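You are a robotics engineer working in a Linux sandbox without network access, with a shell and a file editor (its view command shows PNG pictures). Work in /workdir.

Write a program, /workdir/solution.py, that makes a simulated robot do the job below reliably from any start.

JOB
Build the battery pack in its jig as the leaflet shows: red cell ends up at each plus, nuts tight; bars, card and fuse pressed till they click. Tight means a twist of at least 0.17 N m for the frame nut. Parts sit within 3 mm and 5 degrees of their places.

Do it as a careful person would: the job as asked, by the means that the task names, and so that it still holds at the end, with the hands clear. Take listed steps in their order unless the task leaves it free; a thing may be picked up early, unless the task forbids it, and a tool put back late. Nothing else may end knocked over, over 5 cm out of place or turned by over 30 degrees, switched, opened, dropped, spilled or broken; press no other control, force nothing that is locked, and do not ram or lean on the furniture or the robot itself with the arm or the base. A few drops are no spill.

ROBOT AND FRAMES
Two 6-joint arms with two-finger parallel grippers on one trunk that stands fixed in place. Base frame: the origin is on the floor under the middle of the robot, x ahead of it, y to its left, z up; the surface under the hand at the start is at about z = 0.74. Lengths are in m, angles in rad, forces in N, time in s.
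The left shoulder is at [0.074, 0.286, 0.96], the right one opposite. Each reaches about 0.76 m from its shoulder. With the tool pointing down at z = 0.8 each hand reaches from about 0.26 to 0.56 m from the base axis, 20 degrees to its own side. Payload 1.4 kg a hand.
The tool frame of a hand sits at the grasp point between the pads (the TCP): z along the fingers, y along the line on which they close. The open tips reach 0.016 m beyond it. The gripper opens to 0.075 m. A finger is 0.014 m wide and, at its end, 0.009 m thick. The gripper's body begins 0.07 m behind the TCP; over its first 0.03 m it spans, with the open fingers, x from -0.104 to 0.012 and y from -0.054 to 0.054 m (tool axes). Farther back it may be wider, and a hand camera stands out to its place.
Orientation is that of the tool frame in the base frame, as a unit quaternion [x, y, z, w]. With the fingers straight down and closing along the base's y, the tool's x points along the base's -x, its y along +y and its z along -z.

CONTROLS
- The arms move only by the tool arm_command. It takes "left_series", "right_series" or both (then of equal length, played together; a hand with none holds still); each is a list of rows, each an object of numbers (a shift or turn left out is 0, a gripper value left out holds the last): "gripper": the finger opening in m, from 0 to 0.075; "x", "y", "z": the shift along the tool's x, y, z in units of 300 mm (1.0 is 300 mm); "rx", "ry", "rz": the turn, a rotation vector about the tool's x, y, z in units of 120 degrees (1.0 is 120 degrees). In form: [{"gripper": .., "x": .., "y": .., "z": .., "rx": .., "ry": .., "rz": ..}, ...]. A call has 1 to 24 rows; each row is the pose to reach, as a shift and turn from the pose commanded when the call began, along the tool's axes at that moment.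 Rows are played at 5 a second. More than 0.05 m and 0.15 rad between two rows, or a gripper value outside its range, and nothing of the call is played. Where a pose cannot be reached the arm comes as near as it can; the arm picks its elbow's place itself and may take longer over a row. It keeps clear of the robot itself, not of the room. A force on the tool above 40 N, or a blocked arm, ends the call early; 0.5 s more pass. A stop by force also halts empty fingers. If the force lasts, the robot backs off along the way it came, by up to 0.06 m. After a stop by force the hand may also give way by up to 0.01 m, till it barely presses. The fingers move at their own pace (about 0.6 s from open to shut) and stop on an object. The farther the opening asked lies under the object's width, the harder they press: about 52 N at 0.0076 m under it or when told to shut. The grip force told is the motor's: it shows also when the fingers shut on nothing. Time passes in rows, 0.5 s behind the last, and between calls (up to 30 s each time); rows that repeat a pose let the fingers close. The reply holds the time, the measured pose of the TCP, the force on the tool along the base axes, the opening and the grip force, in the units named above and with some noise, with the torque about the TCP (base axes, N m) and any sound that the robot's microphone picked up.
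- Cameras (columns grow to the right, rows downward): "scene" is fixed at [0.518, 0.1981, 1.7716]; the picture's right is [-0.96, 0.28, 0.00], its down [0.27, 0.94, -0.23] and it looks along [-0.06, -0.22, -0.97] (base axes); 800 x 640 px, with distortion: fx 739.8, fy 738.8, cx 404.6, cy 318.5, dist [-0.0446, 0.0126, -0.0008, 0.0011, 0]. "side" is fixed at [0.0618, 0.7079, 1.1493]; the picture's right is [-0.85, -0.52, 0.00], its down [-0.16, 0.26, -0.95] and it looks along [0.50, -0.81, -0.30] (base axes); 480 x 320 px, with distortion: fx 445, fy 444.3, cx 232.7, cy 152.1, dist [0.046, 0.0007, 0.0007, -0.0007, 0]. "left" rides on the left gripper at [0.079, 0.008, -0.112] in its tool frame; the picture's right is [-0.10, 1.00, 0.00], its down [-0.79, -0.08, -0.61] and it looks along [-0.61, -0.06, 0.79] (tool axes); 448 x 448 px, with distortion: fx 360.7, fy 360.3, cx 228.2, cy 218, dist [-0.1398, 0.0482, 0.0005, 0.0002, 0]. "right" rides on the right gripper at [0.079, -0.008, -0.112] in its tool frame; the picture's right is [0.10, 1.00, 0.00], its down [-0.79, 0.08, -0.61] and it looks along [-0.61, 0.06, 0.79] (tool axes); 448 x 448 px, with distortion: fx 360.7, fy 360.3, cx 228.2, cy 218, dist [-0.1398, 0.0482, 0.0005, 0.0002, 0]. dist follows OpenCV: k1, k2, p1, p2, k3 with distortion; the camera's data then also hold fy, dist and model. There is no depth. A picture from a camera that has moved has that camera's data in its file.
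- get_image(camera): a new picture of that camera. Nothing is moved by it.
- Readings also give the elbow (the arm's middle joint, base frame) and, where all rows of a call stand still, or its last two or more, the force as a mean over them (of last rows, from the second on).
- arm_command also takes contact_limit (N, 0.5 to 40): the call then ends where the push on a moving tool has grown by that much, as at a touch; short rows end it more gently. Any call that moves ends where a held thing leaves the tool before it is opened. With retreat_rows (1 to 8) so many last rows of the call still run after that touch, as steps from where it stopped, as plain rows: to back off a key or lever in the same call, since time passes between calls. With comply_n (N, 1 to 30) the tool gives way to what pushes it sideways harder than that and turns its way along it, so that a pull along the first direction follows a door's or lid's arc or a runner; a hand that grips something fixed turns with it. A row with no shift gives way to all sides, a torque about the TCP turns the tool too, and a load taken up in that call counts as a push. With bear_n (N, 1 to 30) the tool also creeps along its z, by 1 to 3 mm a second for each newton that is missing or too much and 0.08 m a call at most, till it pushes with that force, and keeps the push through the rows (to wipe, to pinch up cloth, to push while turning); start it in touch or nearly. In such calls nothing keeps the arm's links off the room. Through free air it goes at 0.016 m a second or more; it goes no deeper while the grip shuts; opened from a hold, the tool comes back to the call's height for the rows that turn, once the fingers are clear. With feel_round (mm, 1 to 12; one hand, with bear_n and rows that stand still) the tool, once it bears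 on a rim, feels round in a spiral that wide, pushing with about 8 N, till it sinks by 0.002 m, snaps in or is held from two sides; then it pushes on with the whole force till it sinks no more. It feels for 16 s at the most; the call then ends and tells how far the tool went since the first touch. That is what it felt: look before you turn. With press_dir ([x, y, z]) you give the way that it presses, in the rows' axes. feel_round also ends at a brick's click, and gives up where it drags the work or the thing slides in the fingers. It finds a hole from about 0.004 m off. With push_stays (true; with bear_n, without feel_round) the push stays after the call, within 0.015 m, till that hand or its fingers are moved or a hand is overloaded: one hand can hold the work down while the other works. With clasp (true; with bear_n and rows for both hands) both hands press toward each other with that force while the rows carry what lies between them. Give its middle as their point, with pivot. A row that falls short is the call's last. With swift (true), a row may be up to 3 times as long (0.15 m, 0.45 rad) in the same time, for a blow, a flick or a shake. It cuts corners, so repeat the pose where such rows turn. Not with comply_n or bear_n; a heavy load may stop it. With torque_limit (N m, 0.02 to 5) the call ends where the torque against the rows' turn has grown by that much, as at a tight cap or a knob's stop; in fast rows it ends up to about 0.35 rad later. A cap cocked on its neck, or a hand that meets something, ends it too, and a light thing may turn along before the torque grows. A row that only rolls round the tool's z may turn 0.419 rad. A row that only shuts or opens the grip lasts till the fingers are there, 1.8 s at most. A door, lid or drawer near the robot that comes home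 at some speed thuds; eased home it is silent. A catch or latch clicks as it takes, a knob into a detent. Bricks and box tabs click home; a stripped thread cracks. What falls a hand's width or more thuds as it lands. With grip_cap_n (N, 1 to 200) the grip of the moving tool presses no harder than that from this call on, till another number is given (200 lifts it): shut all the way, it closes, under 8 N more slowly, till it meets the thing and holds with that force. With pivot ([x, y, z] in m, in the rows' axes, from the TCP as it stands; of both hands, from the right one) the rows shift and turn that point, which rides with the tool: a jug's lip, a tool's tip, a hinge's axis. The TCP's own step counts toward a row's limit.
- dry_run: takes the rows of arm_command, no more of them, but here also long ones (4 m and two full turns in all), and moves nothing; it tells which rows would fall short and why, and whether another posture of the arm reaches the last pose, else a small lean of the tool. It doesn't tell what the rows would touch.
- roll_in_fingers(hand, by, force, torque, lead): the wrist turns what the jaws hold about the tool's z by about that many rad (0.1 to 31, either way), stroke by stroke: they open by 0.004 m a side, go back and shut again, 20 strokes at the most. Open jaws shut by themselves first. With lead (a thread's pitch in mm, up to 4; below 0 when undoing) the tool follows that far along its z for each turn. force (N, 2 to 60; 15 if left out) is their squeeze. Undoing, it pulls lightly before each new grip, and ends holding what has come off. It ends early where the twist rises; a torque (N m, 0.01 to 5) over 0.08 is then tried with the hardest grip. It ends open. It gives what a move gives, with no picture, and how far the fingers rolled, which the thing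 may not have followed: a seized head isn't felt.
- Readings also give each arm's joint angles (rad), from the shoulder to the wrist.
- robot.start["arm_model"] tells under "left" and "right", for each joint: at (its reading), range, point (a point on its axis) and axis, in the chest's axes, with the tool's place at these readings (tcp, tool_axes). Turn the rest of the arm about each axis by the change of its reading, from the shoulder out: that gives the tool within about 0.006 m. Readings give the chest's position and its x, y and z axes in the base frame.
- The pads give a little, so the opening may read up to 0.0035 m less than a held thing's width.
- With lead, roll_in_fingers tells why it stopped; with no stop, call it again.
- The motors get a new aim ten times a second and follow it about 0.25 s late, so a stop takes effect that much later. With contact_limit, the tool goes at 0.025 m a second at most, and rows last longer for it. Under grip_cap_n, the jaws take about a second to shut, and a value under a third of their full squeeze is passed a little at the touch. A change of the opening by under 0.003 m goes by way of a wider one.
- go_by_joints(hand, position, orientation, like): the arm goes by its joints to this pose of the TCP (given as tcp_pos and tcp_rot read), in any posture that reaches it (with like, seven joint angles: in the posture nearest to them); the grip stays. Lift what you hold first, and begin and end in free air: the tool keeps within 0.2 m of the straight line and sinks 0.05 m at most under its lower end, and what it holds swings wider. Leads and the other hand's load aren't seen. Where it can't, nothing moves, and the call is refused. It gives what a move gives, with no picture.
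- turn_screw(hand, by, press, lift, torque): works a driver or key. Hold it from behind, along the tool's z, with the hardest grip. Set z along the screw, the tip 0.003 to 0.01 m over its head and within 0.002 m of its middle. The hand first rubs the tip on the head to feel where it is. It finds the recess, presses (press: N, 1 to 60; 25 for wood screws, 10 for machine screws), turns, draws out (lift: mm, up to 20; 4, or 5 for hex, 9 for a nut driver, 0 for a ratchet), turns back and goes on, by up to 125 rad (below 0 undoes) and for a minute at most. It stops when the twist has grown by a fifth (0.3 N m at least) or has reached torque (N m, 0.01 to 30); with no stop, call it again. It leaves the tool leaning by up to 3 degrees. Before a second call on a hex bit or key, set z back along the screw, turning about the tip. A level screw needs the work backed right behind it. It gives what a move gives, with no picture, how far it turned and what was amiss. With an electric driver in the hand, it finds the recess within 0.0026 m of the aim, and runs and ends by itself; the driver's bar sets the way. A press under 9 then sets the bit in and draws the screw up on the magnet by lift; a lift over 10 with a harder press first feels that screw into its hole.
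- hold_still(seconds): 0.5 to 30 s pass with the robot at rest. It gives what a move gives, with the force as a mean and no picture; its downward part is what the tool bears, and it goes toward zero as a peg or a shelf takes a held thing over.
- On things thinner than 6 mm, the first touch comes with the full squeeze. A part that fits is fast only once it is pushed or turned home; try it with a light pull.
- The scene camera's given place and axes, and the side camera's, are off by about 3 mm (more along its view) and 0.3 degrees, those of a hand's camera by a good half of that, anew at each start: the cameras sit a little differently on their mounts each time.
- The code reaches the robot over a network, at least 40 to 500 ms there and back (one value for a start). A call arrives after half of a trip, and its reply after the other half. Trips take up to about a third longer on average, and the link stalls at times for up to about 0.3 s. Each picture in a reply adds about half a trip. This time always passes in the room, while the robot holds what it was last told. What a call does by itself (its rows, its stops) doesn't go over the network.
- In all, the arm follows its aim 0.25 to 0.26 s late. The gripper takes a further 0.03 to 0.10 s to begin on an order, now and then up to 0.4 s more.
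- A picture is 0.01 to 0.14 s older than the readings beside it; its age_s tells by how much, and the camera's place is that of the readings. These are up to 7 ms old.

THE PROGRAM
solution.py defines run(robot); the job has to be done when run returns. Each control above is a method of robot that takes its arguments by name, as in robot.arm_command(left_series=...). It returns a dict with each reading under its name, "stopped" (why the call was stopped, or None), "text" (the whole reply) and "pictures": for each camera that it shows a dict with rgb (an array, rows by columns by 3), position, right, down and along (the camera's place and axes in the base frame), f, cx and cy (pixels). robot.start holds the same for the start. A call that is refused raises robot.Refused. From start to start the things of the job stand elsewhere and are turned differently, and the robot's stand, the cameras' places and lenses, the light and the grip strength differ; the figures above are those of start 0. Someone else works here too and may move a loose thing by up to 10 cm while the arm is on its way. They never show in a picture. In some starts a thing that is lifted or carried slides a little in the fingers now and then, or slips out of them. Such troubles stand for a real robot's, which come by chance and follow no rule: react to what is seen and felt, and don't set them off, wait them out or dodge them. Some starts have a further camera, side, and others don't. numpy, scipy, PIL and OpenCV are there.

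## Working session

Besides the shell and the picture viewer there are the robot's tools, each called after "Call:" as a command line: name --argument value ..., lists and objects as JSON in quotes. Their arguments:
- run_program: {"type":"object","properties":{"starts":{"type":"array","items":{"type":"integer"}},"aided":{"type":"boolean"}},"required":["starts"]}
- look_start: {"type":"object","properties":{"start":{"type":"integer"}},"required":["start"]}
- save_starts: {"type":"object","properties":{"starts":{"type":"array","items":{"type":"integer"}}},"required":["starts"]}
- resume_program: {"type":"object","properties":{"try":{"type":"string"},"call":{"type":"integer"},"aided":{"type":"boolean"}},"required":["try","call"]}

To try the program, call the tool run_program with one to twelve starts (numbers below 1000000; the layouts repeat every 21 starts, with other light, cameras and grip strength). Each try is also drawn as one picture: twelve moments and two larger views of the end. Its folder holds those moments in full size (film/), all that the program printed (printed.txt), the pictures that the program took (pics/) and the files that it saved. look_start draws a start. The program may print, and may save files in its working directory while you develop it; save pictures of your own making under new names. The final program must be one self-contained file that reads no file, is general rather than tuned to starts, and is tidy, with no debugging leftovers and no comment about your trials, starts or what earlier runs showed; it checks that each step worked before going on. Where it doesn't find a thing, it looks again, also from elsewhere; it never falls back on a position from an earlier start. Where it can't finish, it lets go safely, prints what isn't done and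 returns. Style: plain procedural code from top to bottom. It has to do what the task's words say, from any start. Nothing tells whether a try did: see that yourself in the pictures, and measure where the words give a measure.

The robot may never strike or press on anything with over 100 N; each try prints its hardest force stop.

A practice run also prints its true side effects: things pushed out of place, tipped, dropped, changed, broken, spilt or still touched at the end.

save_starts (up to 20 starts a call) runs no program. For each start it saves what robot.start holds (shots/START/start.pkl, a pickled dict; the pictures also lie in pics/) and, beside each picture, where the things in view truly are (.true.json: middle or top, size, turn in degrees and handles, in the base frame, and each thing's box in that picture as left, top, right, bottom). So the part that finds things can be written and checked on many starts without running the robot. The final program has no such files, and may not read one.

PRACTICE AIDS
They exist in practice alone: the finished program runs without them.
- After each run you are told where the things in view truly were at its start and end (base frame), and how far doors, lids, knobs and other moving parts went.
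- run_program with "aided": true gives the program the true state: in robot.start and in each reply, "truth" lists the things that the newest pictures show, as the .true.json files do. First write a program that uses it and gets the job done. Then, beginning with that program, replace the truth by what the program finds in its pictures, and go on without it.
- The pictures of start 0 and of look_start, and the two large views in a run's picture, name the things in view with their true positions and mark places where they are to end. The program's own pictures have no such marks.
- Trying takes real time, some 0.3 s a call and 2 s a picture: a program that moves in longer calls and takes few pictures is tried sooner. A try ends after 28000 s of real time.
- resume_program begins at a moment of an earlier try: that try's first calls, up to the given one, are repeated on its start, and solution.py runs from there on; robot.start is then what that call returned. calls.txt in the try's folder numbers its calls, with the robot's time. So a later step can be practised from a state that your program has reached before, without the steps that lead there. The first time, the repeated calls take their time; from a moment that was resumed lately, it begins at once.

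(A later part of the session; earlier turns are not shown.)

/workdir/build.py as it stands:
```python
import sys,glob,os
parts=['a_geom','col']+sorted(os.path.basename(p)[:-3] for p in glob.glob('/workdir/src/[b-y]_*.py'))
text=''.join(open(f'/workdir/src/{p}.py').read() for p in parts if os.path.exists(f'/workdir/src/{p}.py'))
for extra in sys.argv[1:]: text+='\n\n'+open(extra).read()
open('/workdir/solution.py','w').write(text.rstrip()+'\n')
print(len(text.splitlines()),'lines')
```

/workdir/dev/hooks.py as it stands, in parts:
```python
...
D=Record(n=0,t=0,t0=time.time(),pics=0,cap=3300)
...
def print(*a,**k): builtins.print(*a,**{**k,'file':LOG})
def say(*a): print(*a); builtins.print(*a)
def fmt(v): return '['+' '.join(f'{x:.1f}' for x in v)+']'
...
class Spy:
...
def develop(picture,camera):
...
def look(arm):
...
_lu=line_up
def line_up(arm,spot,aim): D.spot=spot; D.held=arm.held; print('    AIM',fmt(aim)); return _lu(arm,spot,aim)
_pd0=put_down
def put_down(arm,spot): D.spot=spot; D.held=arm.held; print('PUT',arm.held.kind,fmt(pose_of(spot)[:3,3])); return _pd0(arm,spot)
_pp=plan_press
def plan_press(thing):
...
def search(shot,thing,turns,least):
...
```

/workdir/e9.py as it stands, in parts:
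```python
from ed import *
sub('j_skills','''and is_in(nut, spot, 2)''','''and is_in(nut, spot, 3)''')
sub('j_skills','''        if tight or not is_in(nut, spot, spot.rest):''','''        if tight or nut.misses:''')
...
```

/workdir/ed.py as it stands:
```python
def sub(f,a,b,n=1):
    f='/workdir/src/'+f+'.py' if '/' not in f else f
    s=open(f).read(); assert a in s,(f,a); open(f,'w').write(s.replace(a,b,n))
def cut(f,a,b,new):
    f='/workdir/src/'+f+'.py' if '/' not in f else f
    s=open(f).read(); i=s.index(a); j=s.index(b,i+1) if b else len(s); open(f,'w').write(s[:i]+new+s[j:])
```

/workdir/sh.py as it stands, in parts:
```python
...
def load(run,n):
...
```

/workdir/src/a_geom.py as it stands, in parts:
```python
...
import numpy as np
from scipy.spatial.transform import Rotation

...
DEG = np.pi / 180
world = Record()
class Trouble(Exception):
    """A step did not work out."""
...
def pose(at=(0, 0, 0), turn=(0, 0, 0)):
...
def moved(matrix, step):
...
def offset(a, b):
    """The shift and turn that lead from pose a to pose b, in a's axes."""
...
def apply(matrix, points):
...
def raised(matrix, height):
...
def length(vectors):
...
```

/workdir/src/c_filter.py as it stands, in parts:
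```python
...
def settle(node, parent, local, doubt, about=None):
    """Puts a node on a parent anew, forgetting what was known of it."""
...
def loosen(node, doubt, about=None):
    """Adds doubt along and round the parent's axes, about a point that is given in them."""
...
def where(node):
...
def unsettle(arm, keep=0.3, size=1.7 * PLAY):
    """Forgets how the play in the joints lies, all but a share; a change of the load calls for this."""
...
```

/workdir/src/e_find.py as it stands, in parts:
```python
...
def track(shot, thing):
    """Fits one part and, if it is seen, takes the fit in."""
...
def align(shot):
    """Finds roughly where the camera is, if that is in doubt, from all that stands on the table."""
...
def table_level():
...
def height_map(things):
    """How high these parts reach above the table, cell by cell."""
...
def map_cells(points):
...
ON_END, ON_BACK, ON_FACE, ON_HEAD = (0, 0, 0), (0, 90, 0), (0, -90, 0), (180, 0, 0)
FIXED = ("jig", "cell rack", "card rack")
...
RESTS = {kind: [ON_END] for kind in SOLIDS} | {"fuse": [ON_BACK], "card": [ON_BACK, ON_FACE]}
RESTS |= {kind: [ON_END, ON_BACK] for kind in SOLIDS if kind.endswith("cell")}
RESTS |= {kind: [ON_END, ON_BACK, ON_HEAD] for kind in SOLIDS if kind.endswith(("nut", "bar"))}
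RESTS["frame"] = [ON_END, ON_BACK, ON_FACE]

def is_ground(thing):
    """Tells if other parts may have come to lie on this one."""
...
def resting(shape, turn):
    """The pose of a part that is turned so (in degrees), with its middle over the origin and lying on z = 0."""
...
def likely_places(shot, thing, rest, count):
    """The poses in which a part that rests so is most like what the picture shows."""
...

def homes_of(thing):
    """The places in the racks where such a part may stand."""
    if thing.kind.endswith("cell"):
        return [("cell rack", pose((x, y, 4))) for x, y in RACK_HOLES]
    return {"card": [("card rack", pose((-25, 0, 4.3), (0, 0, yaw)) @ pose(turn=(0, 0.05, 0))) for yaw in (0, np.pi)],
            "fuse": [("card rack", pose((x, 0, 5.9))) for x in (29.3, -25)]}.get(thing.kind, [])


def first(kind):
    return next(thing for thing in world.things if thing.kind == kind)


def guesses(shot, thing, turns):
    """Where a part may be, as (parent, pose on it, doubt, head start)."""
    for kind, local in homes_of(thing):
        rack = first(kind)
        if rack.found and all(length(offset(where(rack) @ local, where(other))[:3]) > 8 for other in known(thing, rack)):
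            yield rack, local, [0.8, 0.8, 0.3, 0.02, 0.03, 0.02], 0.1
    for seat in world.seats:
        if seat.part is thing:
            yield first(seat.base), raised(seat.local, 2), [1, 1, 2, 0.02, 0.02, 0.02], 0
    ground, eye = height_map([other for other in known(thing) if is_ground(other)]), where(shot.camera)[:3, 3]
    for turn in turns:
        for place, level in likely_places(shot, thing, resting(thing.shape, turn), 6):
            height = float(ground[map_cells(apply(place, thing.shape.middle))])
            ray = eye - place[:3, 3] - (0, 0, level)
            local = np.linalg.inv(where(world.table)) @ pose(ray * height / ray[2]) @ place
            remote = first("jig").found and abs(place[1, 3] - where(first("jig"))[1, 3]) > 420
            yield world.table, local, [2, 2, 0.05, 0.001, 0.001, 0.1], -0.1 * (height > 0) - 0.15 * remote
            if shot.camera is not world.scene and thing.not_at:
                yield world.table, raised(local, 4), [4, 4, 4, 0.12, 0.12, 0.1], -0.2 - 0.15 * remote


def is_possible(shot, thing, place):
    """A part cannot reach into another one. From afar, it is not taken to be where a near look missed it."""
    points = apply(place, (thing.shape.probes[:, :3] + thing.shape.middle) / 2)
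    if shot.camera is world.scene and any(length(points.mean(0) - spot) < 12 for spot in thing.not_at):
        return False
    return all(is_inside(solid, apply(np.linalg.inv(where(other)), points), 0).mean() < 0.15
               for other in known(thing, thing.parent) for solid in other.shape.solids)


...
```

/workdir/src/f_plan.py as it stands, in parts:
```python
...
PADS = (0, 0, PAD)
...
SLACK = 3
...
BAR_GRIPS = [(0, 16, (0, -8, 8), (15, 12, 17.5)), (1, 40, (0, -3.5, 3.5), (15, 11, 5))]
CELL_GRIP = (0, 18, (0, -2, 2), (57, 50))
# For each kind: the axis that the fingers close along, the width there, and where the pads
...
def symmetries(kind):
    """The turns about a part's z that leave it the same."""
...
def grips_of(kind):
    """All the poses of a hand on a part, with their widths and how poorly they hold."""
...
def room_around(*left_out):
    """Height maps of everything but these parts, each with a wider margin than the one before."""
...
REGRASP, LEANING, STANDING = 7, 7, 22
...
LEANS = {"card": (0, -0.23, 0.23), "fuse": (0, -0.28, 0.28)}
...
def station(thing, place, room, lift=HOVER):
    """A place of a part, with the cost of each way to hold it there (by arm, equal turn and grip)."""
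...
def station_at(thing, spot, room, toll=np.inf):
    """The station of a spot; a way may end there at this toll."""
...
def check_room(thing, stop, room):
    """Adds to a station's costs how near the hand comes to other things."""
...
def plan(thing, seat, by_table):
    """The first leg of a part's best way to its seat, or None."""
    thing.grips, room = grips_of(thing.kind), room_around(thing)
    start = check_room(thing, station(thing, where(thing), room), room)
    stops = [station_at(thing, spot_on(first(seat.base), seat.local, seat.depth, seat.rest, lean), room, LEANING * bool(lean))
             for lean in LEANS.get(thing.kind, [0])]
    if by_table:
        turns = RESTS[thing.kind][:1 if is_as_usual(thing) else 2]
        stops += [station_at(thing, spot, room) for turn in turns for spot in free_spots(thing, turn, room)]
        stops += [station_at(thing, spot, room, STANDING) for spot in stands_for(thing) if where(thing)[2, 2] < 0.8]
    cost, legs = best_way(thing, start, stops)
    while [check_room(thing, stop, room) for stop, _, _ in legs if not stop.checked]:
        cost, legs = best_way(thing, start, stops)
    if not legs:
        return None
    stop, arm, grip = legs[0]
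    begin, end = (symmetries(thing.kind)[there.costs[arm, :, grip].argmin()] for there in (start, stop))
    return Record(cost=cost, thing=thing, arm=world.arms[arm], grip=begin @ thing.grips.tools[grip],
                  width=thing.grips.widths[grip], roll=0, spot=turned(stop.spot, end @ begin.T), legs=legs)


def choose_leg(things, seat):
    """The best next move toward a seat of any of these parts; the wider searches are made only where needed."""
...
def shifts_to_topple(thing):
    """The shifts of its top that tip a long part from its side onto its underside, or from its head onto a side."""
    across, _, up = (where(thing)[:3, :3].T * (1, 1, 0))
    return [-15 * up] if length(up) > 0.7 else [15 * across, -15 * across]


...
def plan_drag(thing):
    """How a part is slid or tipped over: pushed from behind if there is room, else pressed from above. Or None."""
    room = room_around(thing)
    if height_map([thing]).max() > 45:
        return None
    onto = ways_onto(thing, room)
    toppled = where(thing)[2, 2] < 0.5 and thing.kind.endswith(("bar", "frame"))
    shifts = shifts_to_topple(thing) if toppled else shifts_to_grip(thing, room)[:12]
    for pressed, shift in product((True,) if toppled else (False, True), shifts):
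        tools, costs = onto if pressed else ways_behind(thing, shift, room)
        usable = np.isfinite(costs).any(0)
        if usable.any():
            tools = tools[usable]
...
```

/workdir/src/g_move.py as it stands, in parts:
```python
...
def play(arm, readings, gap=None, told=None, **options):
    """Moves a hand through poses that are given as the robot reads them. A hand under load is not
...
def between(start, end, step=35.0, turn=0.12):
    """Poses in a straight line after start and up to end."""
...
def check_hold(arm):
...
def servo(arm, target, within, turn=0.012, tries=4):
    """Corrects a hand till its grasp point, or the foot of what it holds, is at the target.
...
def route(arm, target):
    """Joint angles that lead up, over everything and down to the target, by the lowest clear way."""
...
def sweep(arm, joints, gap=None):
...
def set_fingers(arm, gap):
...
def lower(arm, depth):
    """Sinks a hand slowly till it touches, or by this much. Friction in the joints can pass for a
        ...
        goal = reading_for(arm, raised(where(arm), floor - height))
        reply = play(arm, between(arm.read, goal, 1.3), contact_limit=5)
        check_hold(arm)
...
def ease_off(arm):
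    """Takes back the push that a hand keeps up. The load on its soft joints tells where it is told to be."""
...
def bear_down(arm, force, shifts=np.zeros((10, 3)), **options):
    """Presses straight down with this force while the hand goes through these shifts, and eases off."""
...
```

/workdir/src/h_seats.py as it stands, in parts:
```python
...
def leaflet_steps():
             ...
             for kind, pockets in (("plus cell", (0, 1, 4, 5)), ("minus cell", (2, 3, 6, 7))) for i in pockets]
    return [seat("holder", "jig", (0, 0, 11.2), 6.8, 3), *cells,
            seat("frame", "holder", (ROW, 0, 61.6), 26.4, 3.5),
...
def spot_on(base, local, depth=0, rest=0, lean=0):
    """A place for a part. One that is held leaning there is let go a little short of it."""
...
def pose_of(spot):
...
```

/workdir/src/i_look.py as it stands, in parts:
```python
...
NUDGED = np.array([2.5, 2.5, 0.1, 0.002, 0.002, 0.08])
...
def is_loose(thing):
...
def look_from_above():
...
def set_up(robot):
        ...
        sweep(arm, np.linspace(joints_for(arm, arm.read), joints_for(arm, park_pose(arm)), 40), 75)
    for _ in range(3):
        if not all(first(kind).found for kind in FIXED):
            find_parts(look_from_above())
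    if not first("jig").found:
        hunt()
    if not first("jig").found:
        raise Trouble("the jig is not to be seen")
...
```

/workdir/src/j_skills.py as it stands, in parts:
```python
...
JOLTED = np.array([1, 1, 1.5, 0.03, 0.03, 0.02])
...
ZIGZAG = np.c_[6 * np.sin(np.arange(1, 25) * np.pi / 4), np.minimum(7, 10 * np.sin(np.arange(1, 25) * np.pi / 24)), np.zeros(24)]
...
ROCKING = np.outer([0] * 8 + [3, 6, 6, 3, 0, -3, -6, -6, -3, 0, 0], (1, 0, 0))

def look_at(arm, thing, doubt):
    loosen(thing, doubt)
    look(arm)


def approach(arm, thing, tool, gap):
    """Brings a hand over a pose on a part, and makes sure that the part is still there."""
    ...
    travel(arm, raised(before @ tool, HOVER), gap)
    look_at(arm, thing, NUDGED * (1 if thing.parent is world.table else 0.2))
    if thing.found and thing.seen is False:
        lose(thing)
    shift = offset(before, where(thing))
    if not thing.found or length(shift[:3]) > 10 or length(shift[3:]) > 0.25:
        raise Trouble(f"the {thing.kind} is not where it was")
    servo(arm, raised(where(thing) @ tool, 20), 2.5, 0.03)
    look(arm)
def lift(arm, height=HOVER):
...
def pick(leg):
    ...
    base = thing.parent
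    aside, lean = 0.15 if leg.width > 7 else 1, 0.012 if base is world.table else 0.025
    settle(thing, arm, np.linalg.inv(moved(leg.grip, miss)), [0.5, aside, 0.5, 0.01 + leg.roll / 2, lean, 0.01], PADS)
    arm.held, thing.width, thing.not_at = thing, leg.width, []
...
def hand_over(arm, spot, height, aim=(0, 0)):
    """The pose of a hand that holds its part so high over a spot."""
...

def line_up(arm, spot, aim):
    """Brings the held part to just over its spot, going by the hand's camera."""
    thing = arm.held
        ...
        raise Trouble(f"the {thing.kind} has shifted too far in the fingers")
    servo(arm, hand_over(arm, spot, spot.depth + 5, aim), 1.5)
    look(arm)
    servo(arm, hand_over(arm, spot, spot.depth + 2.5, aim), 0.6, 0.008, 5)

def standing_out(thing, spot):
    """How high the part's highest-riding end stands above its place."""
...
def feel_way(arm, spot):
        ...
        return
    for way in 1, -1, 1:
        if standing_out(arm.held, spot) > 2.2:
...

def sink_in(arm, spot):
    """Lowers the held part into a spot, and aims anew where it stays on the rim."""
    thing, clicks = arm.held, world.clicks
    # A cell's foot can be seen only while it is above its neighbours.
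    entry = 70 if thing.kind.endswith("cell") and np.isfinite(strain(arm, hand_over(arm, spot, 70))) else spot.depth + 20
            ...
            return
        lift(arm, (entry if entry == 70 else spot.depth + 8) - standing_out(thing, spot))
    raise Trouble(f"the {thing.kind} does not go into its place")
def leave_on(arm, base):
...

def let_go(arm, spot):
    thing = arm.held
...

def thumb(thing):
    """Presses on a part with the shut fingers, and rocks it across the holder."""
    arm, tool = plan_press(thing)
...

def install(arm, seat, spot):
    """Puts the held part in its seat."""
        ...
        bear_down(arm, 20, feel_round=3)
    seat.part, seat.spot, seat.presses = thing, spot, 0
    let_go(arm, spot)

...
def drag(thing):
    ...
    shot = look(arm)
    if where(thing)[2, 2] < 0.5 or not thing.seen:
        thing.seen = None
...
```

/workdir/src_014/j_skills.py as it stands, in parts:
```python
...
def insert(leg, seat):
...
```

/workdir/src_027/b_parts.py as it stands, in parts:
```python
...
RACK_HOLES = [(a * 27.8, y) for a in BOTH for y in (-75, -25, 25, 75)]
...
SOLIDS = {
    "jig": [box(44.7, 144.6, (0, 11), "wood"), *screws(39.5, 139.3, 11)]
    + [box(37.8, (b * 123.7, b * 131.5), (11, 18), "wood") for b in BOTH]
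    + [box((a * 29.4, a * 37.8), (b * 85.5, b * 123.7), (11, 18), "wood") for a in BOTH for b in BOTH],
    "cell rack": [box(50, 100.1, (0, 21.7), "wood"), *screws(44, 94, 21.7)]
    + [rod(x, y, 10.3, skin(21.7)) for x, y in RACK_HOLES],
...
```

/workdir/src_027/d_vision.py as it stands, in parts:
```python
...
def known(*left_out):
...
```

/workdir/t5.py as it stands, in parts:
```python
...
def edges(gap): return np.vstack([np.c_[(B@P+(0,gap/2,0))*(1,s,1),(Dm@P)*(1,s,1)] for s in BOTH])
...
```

View /workdir/v/a.png

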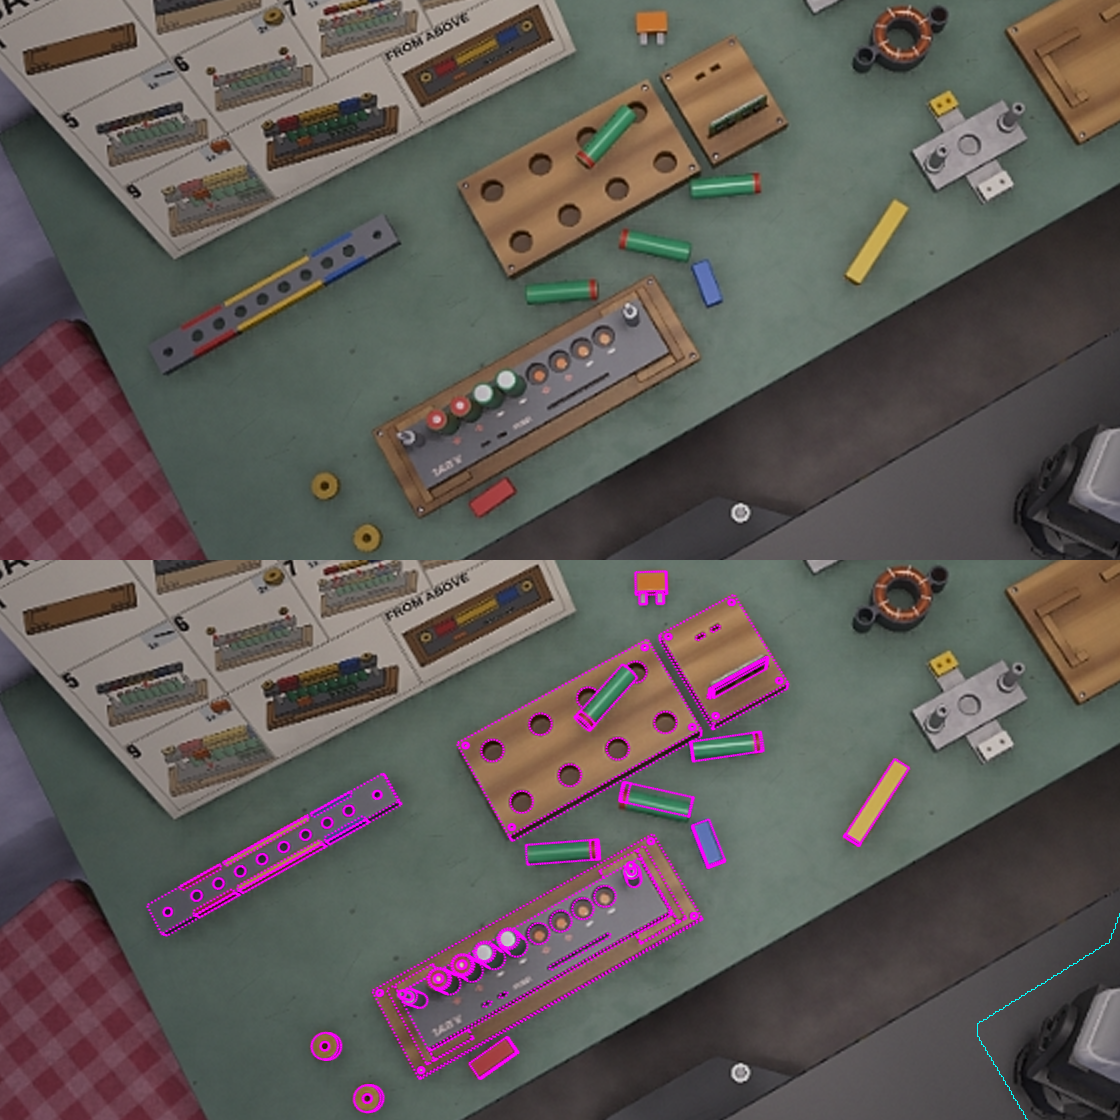

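```bash
cd /workdir; cp -r src src_028; cat > /tmp/e.py <<'E'
import sys; sys.path.insert(0,'/workdir')
from ed import *
# 1 homes
cut('e_find','def homes_of','def first','''def homes_of(thing):
    """The places in the racks where such a part may stand, each with a head start for how likely it is."""
    if thing.kind.endswith("cell"):
        return [("cell rack", pose((x, y, 4)), 0.1) for x, y in RACK_HOLES]
    if thing.kind == "card":
        return [("card rack", pose((-25, 0, 4.3), (0, 0, yaw)) @ pose(turn=(0, 0.05, 0)), head_start)
                for yaw, head_start in ((0, 0.1), (np.pi, -0.2))]
    return [("card rack", pose((x, 0, 5.9)), 0.1) for x in (29.3, -25) if thing.kind == "fuse"]


''')
cut('e_find','def guesses','def is_possible','''def on_ground(shape, place, ground, eye):
    """Lifts and tips a pose on the table till the part lies on whatever is under it, and looks the same to the eye."""
    middle = apply(place, shape.middle)
    points = apply(place, shape.edges[:, :3])
    points -= 2 * np.sign(points - middle) * (1, 1, 0)
    sunk = ground[map_cells(points)] + table_level() - points[:, 2]
    lift, *slope = linprog((1, 0, 0), -np.c_[np.ones(len(points)), (points - middle)[:, :2]], -sunk,
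                           bounds=[(0, None), (-0.7, 0.7), (-0.7, 0.7)]).x
    ray = (eye - middle) / (eye - middle)[2]
    return pose(middle + lift * ray, (slope[1], -slope[0], 0)) @ pose(-middle) @ place if lift > 1.5 else None


def guesses(shot, thing, turns):
    """Where a part may be, as (parent, pose on it, doubt, head start)."""
    for kind, local, head_start in homes_of(thing):
        rack = first(kind)
        if rack.found and all(length(offset(where(rack) @ local, where(other))[:3]) > 8 for other in known(thing, rack)):
            yield rack, local, [0.8, 0.8, 0.3, 0.02, 0.03, 0.02], head_start
    for seat in world.seats:
        if seat.part is thing:
            yield first(seat.base), raised(seat.local, 2), [1, 1, 2, 0.02, 0.02, 0.02], 0
    eye, onto_table = where(shot.camera)[:3, 3], np.linalg.inv(where(world.table))
    ground = height_map([other for other in known(thing) if thing.not_at or is_ground(other)])
    for turn in turns:
        for place, level in likely_places(shot, thing, resting(thing.shape, turn), 6):
            remote = 0.15 * (first("jig").found and abs(place[1, 3] - where(first("jig"))[1, 3]) > 420)
            height, ray = float(ground[map_cells(apply(place, thing.shape.middle))]), eye - place[:3, 3] - (0, 0, level)
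            local = onto_table @ pose(ray * height / ray[2]) @ place
            yield world.table, local, [2, 2, 0.05, 0.001, 0.001, 0.1], -0.1 * (height > 0) - remote
            if thing.not_at:
                propped = on_ground(thing.shape, place, ground, eye)
                if propped is not None:
                    yield world.table, onto_table @ propped, [2, 2, 2, 0.06, 0.06, 0.1], -0.12 - remote
                if shot.camera is not world.scene:
                    yield world.table, raised(local, 4), [4, 4, 4, 0.12, 0.12, 0.1], -0.2 - remote


''')
sub('a_geom','from scipy.spatial','from scipy.optimize import linprog\nfrom scipy.spatial')
sub('e_find','''RESTS |= {kind: [ON_END, ON_BACK, ON_HEAD] for kind in SOLIDS if kind.endswith(("nut", "bar"))}
''','''RESTS |= {kind: [ON_END, ON_BACK, ON_HEAD, (0, 40, 0)] for kind in SOLIDS if kind.endswith("bar")}
RESTS["nut"] = [ON_END, ON_BACK, ON_HEAD, (0, 50, 0)]
''')
# 2 let go
cut('j_skills','def let_go','def put_down','''def note_seated(thing, spot, height=0):
    settle(thing, spot.base, raised(spot.local, height), JOLTED * (1, 1, 1 + height / 2, 1, 2, 1))


def let_go(arm, spot, clicked=False):
    thing = arm.held
    ease_off(arm)
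    leave_on(arm, spot.base)
    if spot.base is world.table:
        settle(thing, spot.base, spot.local, NUDGED)
    elif clicked or thing.kind in LEANS:
        note_seated(thing, spot, 0 if clicked or spot.base.kind in FIXED else 2)
    set_fingers(arm, thing.width + 2 * SLACK)
    unsettle(arm)
    lift(arm, 25)
    look(arm)


''')
sub('j_skills','''    seat.part, seat.spot, seat.presses = thing, spot, 0
    let_go(arm, spot)''','''    seat.part, seat.spot, seat.presses = thing, spot, 0
    let_go(arm, spot, world.clicks > seat.clicks_before)''')
cut('j_skills','def thumb','def install','''def thumb(thing, spot):
    """Presses on a part with the shut fingers, and rocks it across the holder."""
    arm, tool = plan_press(thing)
    approach(arm, thing, tool, 0)
    servo(arm, raised(where(thing) @ tool, 3), 0.7)
    clicks = world.clicks
    lower(arm, 8)
    if world.clicks == clicks:
        bear_down(arm, 25, ROCKING @ where(thing)[:3, :3].T)
    if world.clicks > clicks:
        note_seated(thing, spot)
    lift(arm, 25)
    look_at(arm, thing, JOLTED * (world.clicks <= clicks))


''')
sub('j_skills','        thumb(thing)\n','        thumb(thing, seat.spot)\n')
# 3 holder
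sub('h_seats','(0, 0, 11.2), 6.8, 3)','(0, 0, 11.2), 6.8, 4.7)')
cut('j_skills','    for way in 1, -1, 1:','\n\ndef sink_in','''    for _ in range(3):
        if standing_out(arm.held, spot) > 3.2:
            back = offset(where(arm.held), pose_of(spot))[:3] * (1, 1, 0)
            shifts = np.sign(back[1]) * ZIGZAG + np.minimum(np.linspace(0, 4, 24), 1)[:, None] * back
            bear_down(arm, 4, shifts @ pose_of(spot)[:3, :3].T)
''')
sub('g_move','''        reply = play(arm, between(arm.read, goal, 1.3), contact_limit=5)''','''        reply = play(arm, between(arm.read, goal, 1.3), contact_limit=7 if attempt and arm.force[2] < 1.5 else 5)''')
# 4 thin parts
sub('j_skills','''    aside, lean = 0.15 if leg.width > 7 else 1, 0.012 if base is world.table else 0.025
    settle(thing, arm, np.linalg.inv(moved(leg.grip, miss)), [0.5, aside, 0.5, 0.01 + leg.roll / 2, lean, 0.01], PADS)''',
'''    aside, roll = (0.15, 0.01 + leg.roll / 2) if leg.width > 7 else (1, 0.06)
    lean = 0.012 if base is world.table and not thing.not_at else 0.025
    settle(thing, arm, np.linalg.inv(moved(leg.grip, miss)), [0.5, aside, 0.5, roll, lean, 0.01], PADS)''')
sub('f_plan','''    stops = [station_at(thing, spot_on(first(seat.base), seat.local, seat.depth, seat.rest, lean), room, LEANING * bool(lean))
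             for lean in LEANS.get(thing.kind, [0])]''','''    stops = [station_at(thing, spot_on(first(seat.base), seat.local, seat.depth, seat.depth - 1.3 if lean else seat.rest, lean),
                        room, LEANING * bool(lean)) for lean in LEANS.get(thing.kind, [0])]''')
sub('j_skills','def line_up(arm, spot, aim):\n    """Brings the held part to just over its spot, going by the hand\'s camera."""','def line_up(arm, spot, aim, rim):\n    """Brings the held part to just over the rim of its spot, going by the hand\'s camera."""')
sub('j_skills','hand_over(arm, spot, spot.depth + 5, aim), 1.5)','hand_over(arm, spot, rim + 5, aim), 1.5)')
sub('j_skills','hand_over(arm, spot, spot.depth + 2.5, aim), 0.6','hand_over(arm, spot, rim + 2.5, aim), 0.6')
sub('j_skills','''    thing, clicks = arm.held, world.clicks
    # A cell''','''    thing, clicks, rim = arm.held, world.clicks, spot.depth + bool(spot.short)
    # A cell''')
sub('j_skills','''        line_up(arm, spot, aim)
        lower(arm, standing_out(thing, spot) + 0.5 - spot.short)''','''        line_up(arm, spot, aim, rim)
        lower(arm, standing_out(thing, spot) + (2 if thing.kind == "holder" else 0.5) - spot.short)''')
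sub('j_skills','''        lift(arm, (entry if entry == 70 else spot.depth + 8) - standing_out(thing, spot))''','''        rim = np.clip(standing_out(thing, spot) - 1, rim, spot.depth + 4)
        lift(arm, (entry if entry == 70 else rim + 9) - standing_out(thing, spot))''')
sub('/workdir/dev/hooks.py',"def line_up(arm,spot,aim): D.spot=spot; D.held=arm.held; print('    AIM',fmt(aim)); return _lu(arm,spot,aim)","def line_up(arm,spot,aim,rim): D.spot=spot; D.held=arm.held; print('    AIM',fmt(aim),round(rim,1)); return _lu(arm,spot,aim,rim)")
# topple
sub('f_plan','return [-15 * up] if length(up) > 0.7 else','return [-15 * up * length(up)] if length(up) > 0.5 else')
sub('f_plan','toppled = where(thing)[2, 2] < 0.5 and','toppled = where(thing)[2, 2] < 0.85 and')
sub('j_skills','    if where(thing)[2, 2] < 0.5 or not thing.seen:','    if where(thing)[2, 2] < 0.85 or not thing.seen:')
E
python /tmp/e.py; export OMP_NUM_THREADS=1; cat > r1.py <<'E'
# replay a search: r1.py run n kind
from sh import *
pic,cam=load(sys.argv[1],int(sys.argv[2])); shot=develop(pic,cam)
if cam.parent: align(shot)
t=[t for t in world.things if t.kind==sys.argv[3]][0]; t.seen=None; t.found=False; t.not_at=t.not_at[:1] or [np.zeros(3)]
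t0=time.time(); search(shot,t,RESTS[t.kind],1); print(time.time()-t0,t.seen)
for r in world.last[:5]:
    M=moved(where(r[1])@r[2],r[4].motion); print(round(r[0],2),round(r[4].support,2),apply(M,t.shape.middle),M[2,:3],r[3])
E
python r1.py 028_start30 92 "yellow bar"; python r1.py 028_start30 95 "yellow bar"; python r1.py 028_start30 110 "yellow bar"; python r1.py 028_start30 173 "red bar"; python r1.py 028_start30 176 "red bar"
```

```text
19.32665991783142 True
1.21 0.91 [439.99 -90.98 750.87] [-0.07 -0.01 -1.  ] [2, 2, 0.05, 0.001, 0.001, 0.1]
1.1 0.92 [441.99 -90.09 750.71] [-0.09 -0.34 -0.94] [2, 2, 2, 0.06, 0.06, 0.1]
1.01 0.81 [363.53 -60.93 771.53] [ 0.05 -0.06 -1.  ] [2, 2, 0.05, 0.001, 0.001, 0.1]
0.98 0.8 [363.47 -61.37 773.26] [ 0.06 -0.07 -1.  ] [2, 2, 2, 0.06, 0.06, 0.1]
0.9 0.7 [329.23  -2.28 760.53] [ 0.06  0.   -1.  ] [2, 2, 0.05, 0.001, 0.001, 0.1]
11.696475505828857 True
1.15 0.63 [440.83 -97.2  748.21] [ 0.03 -0.   -1.  ] [2, 2, 0.05, 0.001, 0.001, 0.1]
1.14 0.74 [441.05 -91.88 758.41] [ 0.07 -0.24 -0.97] [2, 2, 2, 0.06, 0.06, 0.1]
1.12 0.74 [441.2  -92.02 758.13] [ 0.07 -0.26 -0.96] [2, 2, 2, 0.06, 0.06, 0.1]
1.05 0.71 [440.87 -93.89 754.87] [ 0.06 -0.13 -0.99] [4, 4, 4, 0.12, 0.12, 0.1]
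1.0 0.46 [453.06 -96.07 746.85] [ 0.02 -0.   -1.  ] [2, 2, 0.05, 0.001, 0.001, 0.1]
6.3796632289886475 None
0.98 0.72 [437.05 -87.74 753.65] [ 0.01 -0.21 -0.98] [4, 4, 4, 0.12, 0.12, 0.1]
0.98 0.71 [437.02 -86.97 755.52] [ 0.01 -0.23 -0.97] [4, 4, 4, 0.12, 0.12, 0.1]
0.95 0.77 [436.52 -85.13 759.14] [ 0.09 -0.26 -0.96] [2, 2, 2, 0.06, 0.06, 0.1]
0.91 0.61 [437.51 -90.43 747.02] [-0.01 -0.01 -1.  ] [2, 2, 0.05, 0.001, 0.001, 0.1]
0.82 0.64 [436.59 -85.22 759.04] [ 0.08 -0.26 -0.96] [2, 2, 2, 0.06, 0.06, 0.1]
9.59629511833191 True
1.33 0.78 [461.9  240.26 745.73] [ 0.01 -0.01  1.  ] [2, 2, 0.05, 0.001, 0.001, 0.1]
1.33 0.79 [462.4  243.28 743.52] [-0.62  0.01  0.79] [2, 2, 0.05, 0.001, 0.001, 0.1]
1.07 0.53 [457.83 237.98 755.85] [-1.    0.    0.07] [2, 2, 0.05, 0.001, 0.001, 0.1]
0.99 0.48 [460.02 229.78 775.06] [ 0.03 -0.03  1.  ] [2, 2, 0.05, 0.001, 0.001, 0.1]
0.98 0.59 [460.51 234.53 758.21] [-0.04  0.01 -1.  ] [2, 2, 0.05, 0.001, 0.001, 0.1]
3.710143804550171 True
1.24 0.7 [462.2  238.62 748.46] [-0.66  0.01  0.75] [2, 2, 0.05, 0.001, 0.001, 0.1]
1.24 0.7 [460.6  237.65 750.55] [-0.66 -0.01  0.75] [2, 2, 0.05, 0.001, 0.001, 0.1]
1.17 0.61 [465.2  241.24 742.49] [-0.64  0.    0.77] [2, 2, 0.05, 0.001, 0.001, 0.1]
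1.1 0.55 [457.95 246.55 746.48] [-1.    0.01  0.  ] [2, 2, 0.05, 0.001, 0.001, 0.1]
1.03 0.67 [462.98 240.   744.73] [-0.61 -0.13  0.78] [4, 4, 4, 0.12, 0.12, 0.1]
```

```bash
cd /workdir; cat > /tmp/e.py <<'E'
import sys; sys.path.insert(0,'/workdir')
from ed import *
sub('e_find','''    """Where a part may be, as (parent, pose on it, doubt, head start)."""
''','''    """Where a part may be, as (parent, pose on it, doubt, head start)."""
    if thing.found and thing.not_at:
        yield thing.parent, thing.local, [1, 1, 0.5, 0.01, 0.01, 0.03], 0.02
''')
sub('e_find','[2, 2, 2, 0.06, 0.06, 0.1], -0.12 - remote','[2, 2, 2, 0.06, 0.06, 0.1], -0.07 - remote')
sub('j_skills','''def look_at(arm, thing, doubt):
    loosen(thing, doubt)
    look(arm)
''','''def look_at(arm, thing, doubt):
    loosen(thing, doubt)
    return look(arm)
''')
sub('j_skills','''    look_at(arm, thing, NUDGED * (1 if thing.parent is world.table else 0.2))
''','''    shot = look_at(arm, thing, NUDGED * (1 if thing.parent is world.table else 0.2))
    if thing.not_at and thing.parent is world.table:
        # A part that went astray may lie in another way than it seemed to from afar.
        search(shot, thing, RESTS[thing.kind], 1.05)
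''')
sub('j_skills','''    if not thing.found or length(shift[:3]) > 10 or length(shift[3:]) > 0.25:
        raise Trouble(f"the {thing.kind} is not where it was")
''','''    if not thing.found or length(shift[:3]) > 10 or length(shift[3:]) > 0.25:
        raise Trouble(f"the {thing.kind} is not where it was")
''')
E
python /tmp/e.py; grep -n "def search(" -A18 src/e_find.py
```

```text
294:def search(shot, thing, turns, least):
295-    """Looks for a part all over a picture, in each of these ways of resting. If in vain, it stays as it was."""
296-    before, spread, results = (thing.parent, thing.local), world.spread.copy(), []
297-    for parent, local, doubt, head_start in guesses(shot, thing, turns):
298-        settle(thing, parent, local, doubt)
299-        result = fit_part(shot, thing)
300-        if verdict(result) and result.share > 0.25 and is_possible(shot, thing, moved(where(thing), result.motion)):
301-            results.append((result.quality + head_start, parent, local, doubt, result))
302-    world.last = sorted(results, key=lambda entry: -entry[0])
303-    quality, *best = max(results, key=lambda entry: entry[0], default=[0])
304-    if quality > least:
305-        settle(thing, *best[:3])
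306-        thing.found = thing.seen = bool(track(shot, thing))
307-    else:
308-        (thing.parent, thing.local), world.spread = before, spread
```

```bash
cd /workdir; cat > /tmp/e.py <<'E'
import sys; sys.path.insert(0,'/workdir')
from ed import *
cut('e_find','    world.last = ',None,'''    world.last = sorted(results, key=lambda entry: -entry[0])
    quality, parent, local, doubt = max(results, key=lambda entry: entry[0], default=[0] * 4)[:4]
    if quality > least:
        settle(thing, parent, max(local @ symmetries(thing.kind), key=lambda equal: np.vdot(equal[:3, :3], before[1][:3, :3])), doubt)
        thing.found = thing.seen = bool(track(shot, thing))
    else:
        (thing.parent, thing.local), world.spread = before, spread
''')
E
python /tmp/e.py; cat > dev/run1.py <<'E'
_sink=sink_in
def sink_in(arm,spot):
    i=[s.done for s in world.seats].index(False)
    if i in D.drops:
        D.drops.remove(i); j=route(arm,hand_over(arm,spot,60)); n=np.random.default_rng(D.n).integers(3,len(j)*7//10); sweep(arm,j[:n+9])
        t=arm.held; print('DROP',t.kind,fmt(where(t)[:3,3])); set_fingers(arm,t.width+8); set_fingers(arm,0); check_hold(arm)
    _sink(arm,spot)
_run=run
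def run(robot):
    robot=Spy(robot); D.cap=CAP; D.drops=list(DROPS.get(int(os.getcwd().split('start')[-1]),[]))
    try: _run(robot); look_from_above()
    except SystemError: D.out.append('CAP')
    except Exception: traceback.print_exc(file=__import__('sys').stdout)
    say(', '.join(D.out),'| NOT DONE:',[s.kind for s in world.seats if not s.done],f'real {time.time()-D.t0:.0f}')
E
cat > dev/cfg.py <<'E'
CAP=4200; DROPS={127:[2,6],131:[3,8,16],135:[4,7,14],137:[1,10,15]}
E
export OMP_NUM_THREADS=1; cat > r2.py <<'E'
from sh import *
pic,cam=load('028_start22',205); shot=develop(pic,cam)
for s,n in zip(world.seats,leaflet_steps()): s.__dict__.update({k:v for k,v in n.__dict__.items() if k not in ('part','done')})
pit=lambda M:round(np.arctan2(-M[2,0],-M[2,2])/DEG)
for t in world.things:
    if t.kind.endswith('cell') and is_loose(t):
        seat=[s for s in world.seats if s.kind==t.kind and not s.done][0]
        t0=time.time(); leg=choose_leg([t],seat)
        print(t.kind,where(t)[:3,3],where(t)[:3,2],leg and (round(leg.cost,1),leg.arm.name,len(leg.legs),pit(where(t)@leg.grip),pit(pose_of(leg.spot)@leg.grip),pose_of(leg.spot)[:3,3],pose_of(leg.spot)[:3,2]),round(time.time()-t0,1))
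E
python r2.py
```

```text
plus cell [ 416.99 -178.43  749.14] [0.68 0.74 0.  ] None 4.9
plus cell [452.59 -27.1  749.13] [-0.43 -0.9   0.  ] None 5.7
minus cell [ 528.93 -129.18  770.9 ] [ 0.34 -0.94 -0.  ] (np.float32(16.8), 'right', 2, -5, -5, array([ 336.22, -268.1 ,  749.14]), array([-0.5 ,  0.87,  0.  ])) 4.7
minus cell [ 438.34 -265.91  749.14] [ 0.36  0.93 -0.  ] None 4.2
```

```bash
cd /workdir; export OMP_NUM_THREADS=1; cat > r3.py <<'E'
from sh import *
pic,cam=load('028_start22',205); shot=develop(pic,cam)
pit=lambda M:np.round(np.arctan2(-M[...,2,0],-M[...,2,2])/DEG)
for t in world.things:
    if t.kind.endswith('cell') and is_loose(t):
        t.grips,room=grips_of(t.kind),room_around(t)
        st=station(t,where(t),room); a=np.isfinite(st.costs).sum()
        check_room(t,st,room); b=np.isfinite(st.costs).sum()
        tools=(where(t)@symmetries(t.kind))[:,None]@t.grips.tools
        print(t.kind,where(t)[:3,3],table_level(),len(t.grips.tools),a,b,world.strangers[map_cells(apply(where(t),t.shape.middle))],sorted(set(pit(tools[np.isfinite(st.costs).any(0)]))))
        print('   ',room[0][map_cells(apply(where(t),np.array([(0,0,z) for z in range(0,70,10)])))])
E
python r3.py
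```

```text
plus cell [ 416.99 -178.43  749.14] 740.0404886205499 432 106 0 0.0 []
    [0.8 0.8 0.8 0.8 0.8 0.8 0.8]
plus cell [452.59 -27.1  749.13] 740.0404886205499 432 238 0 0.0 []
    [0.8 0.8 0.8 0.8 0.8 0.8 0.8]
minus cell [ 528.93 -129.18  770.9 ] 740.0404886205499 432 142 42 0.0 [np.float64(-25.0), np.float64(-20.0), np.float64(-15.0), np.float64(-10.0), np.float64(-5.0), np.float64(0.0), np.float64(5.0), np.float64(10.0), np.float64(15.0), np.float64(20.0), np.float64(25.0), np.float64(30.0), np.float64(35.0), np.float64(40.0), np.float64(50.0), np.float64(55.0)]
    [22.57 22.57 22.57 22.57 22.57 22.57 22.57]
minus cell [ 438.34 -265.91  749.14] 740.0404886205499 432 145 0 0.0 []
    [0.8 0.8 0.8 0.8 0.8 0.8 0.8]
```

```bash
cd /workdir; export OMP_NUM_THREADS=1; python - <<'E'
from ed import *
sub('f_plan','CELL_GRIP = (0, 18, (0, -2, 2), (57, 50))','CELL_GRIP = (0, 18, (0, -2, 2), (57, 50, 33, 12))')
E
python r3.py | cut -c1-150; python r2.py
```

```text
plus cell [ 416.99 -178.43  749.14] 740.0404886205499 864 276 23 0.0 [np.float64(-5.0), np.float64(0.0), np.float64(5.0), np.float64(10.0), np.float64
    [0.8 0.8 0.8 0.8 0.8 0.8 0.8]
plus cell [452.59 -27.1  749.13] 740.0404886205499 864 472 23 0.0 [np.float64(-5.0), np.float64(-0.0), np.float64(5.0), np.float64(10.0), np.float64(1
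    [0.8 0.8 0.8 0.8 0.8 0.8 0.8]
minus cell [ 528.93 -129.18  770.9 ] 740.0404886205499 864 295 86 0.0 [np.float64(-25.0), np.float64(-20.0), np.float64(-15.0), np.float64(-10.0), np.
    [22.57 22.57 22.57 22.57 22.57 22.57 22.57]
minus cell [ 438.34 -265.91  749.14] 740.0404886205499 864 329 17 0.0 [np.float64(-25.0), np.float64(-20.0), np.float64(-15.0), np.float64(-10.0), np.
    [0.8 0.8 0.8 0.8 0.8 0.8 0.8]
plus cell [ 416.99 -178.43  749.14] [0.68 0.74 0.  ] (np.float32(21.4), 'right', 2, 20, 20, array([ 317.02, -237.02,  749.14]), array([ 0.71, -0.71,  0.  ])) 10.6
plus cell [452.59 -27.1  749.13] [-0.43 -0.9   0.  ] (np.float32(21.0), 'right', 2, 15, 15, array([ 336.25, -268.15,  749.14]), array([-0.5 ,  0.87,  0.  ])) 6.9
minus cell [ 528.93 -129.18  770.9 ] [ 0.34 -0.94 -0.  ] (np.float32(16.8), 'right', 2, -5, -5, array([ 336.22, -268.1 ,  749.14]), array([-0.5 ,  0.87,  0.  ])) 7.5
minus cell [ 438.34 -265.91  749.14] [ 0.36  0.93 -0.  ] (np.float32(19.9), 'right', 2, 15, 15, array([ 317.05, -237.05,  749.14]), array([ 0.71, -0.71,  0.  ])) 9.1
```

```bash
cd /workdir; rm -f runs/02[0-4]_*/p*.pkl; python build.py dev/hooks.py dev/cfg.py dev/run1.py; python -m pyflakes solution.py 2>/dev/null | head; python -c "import solution"; cp -r src src_029
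```

```text
2312 lines
```

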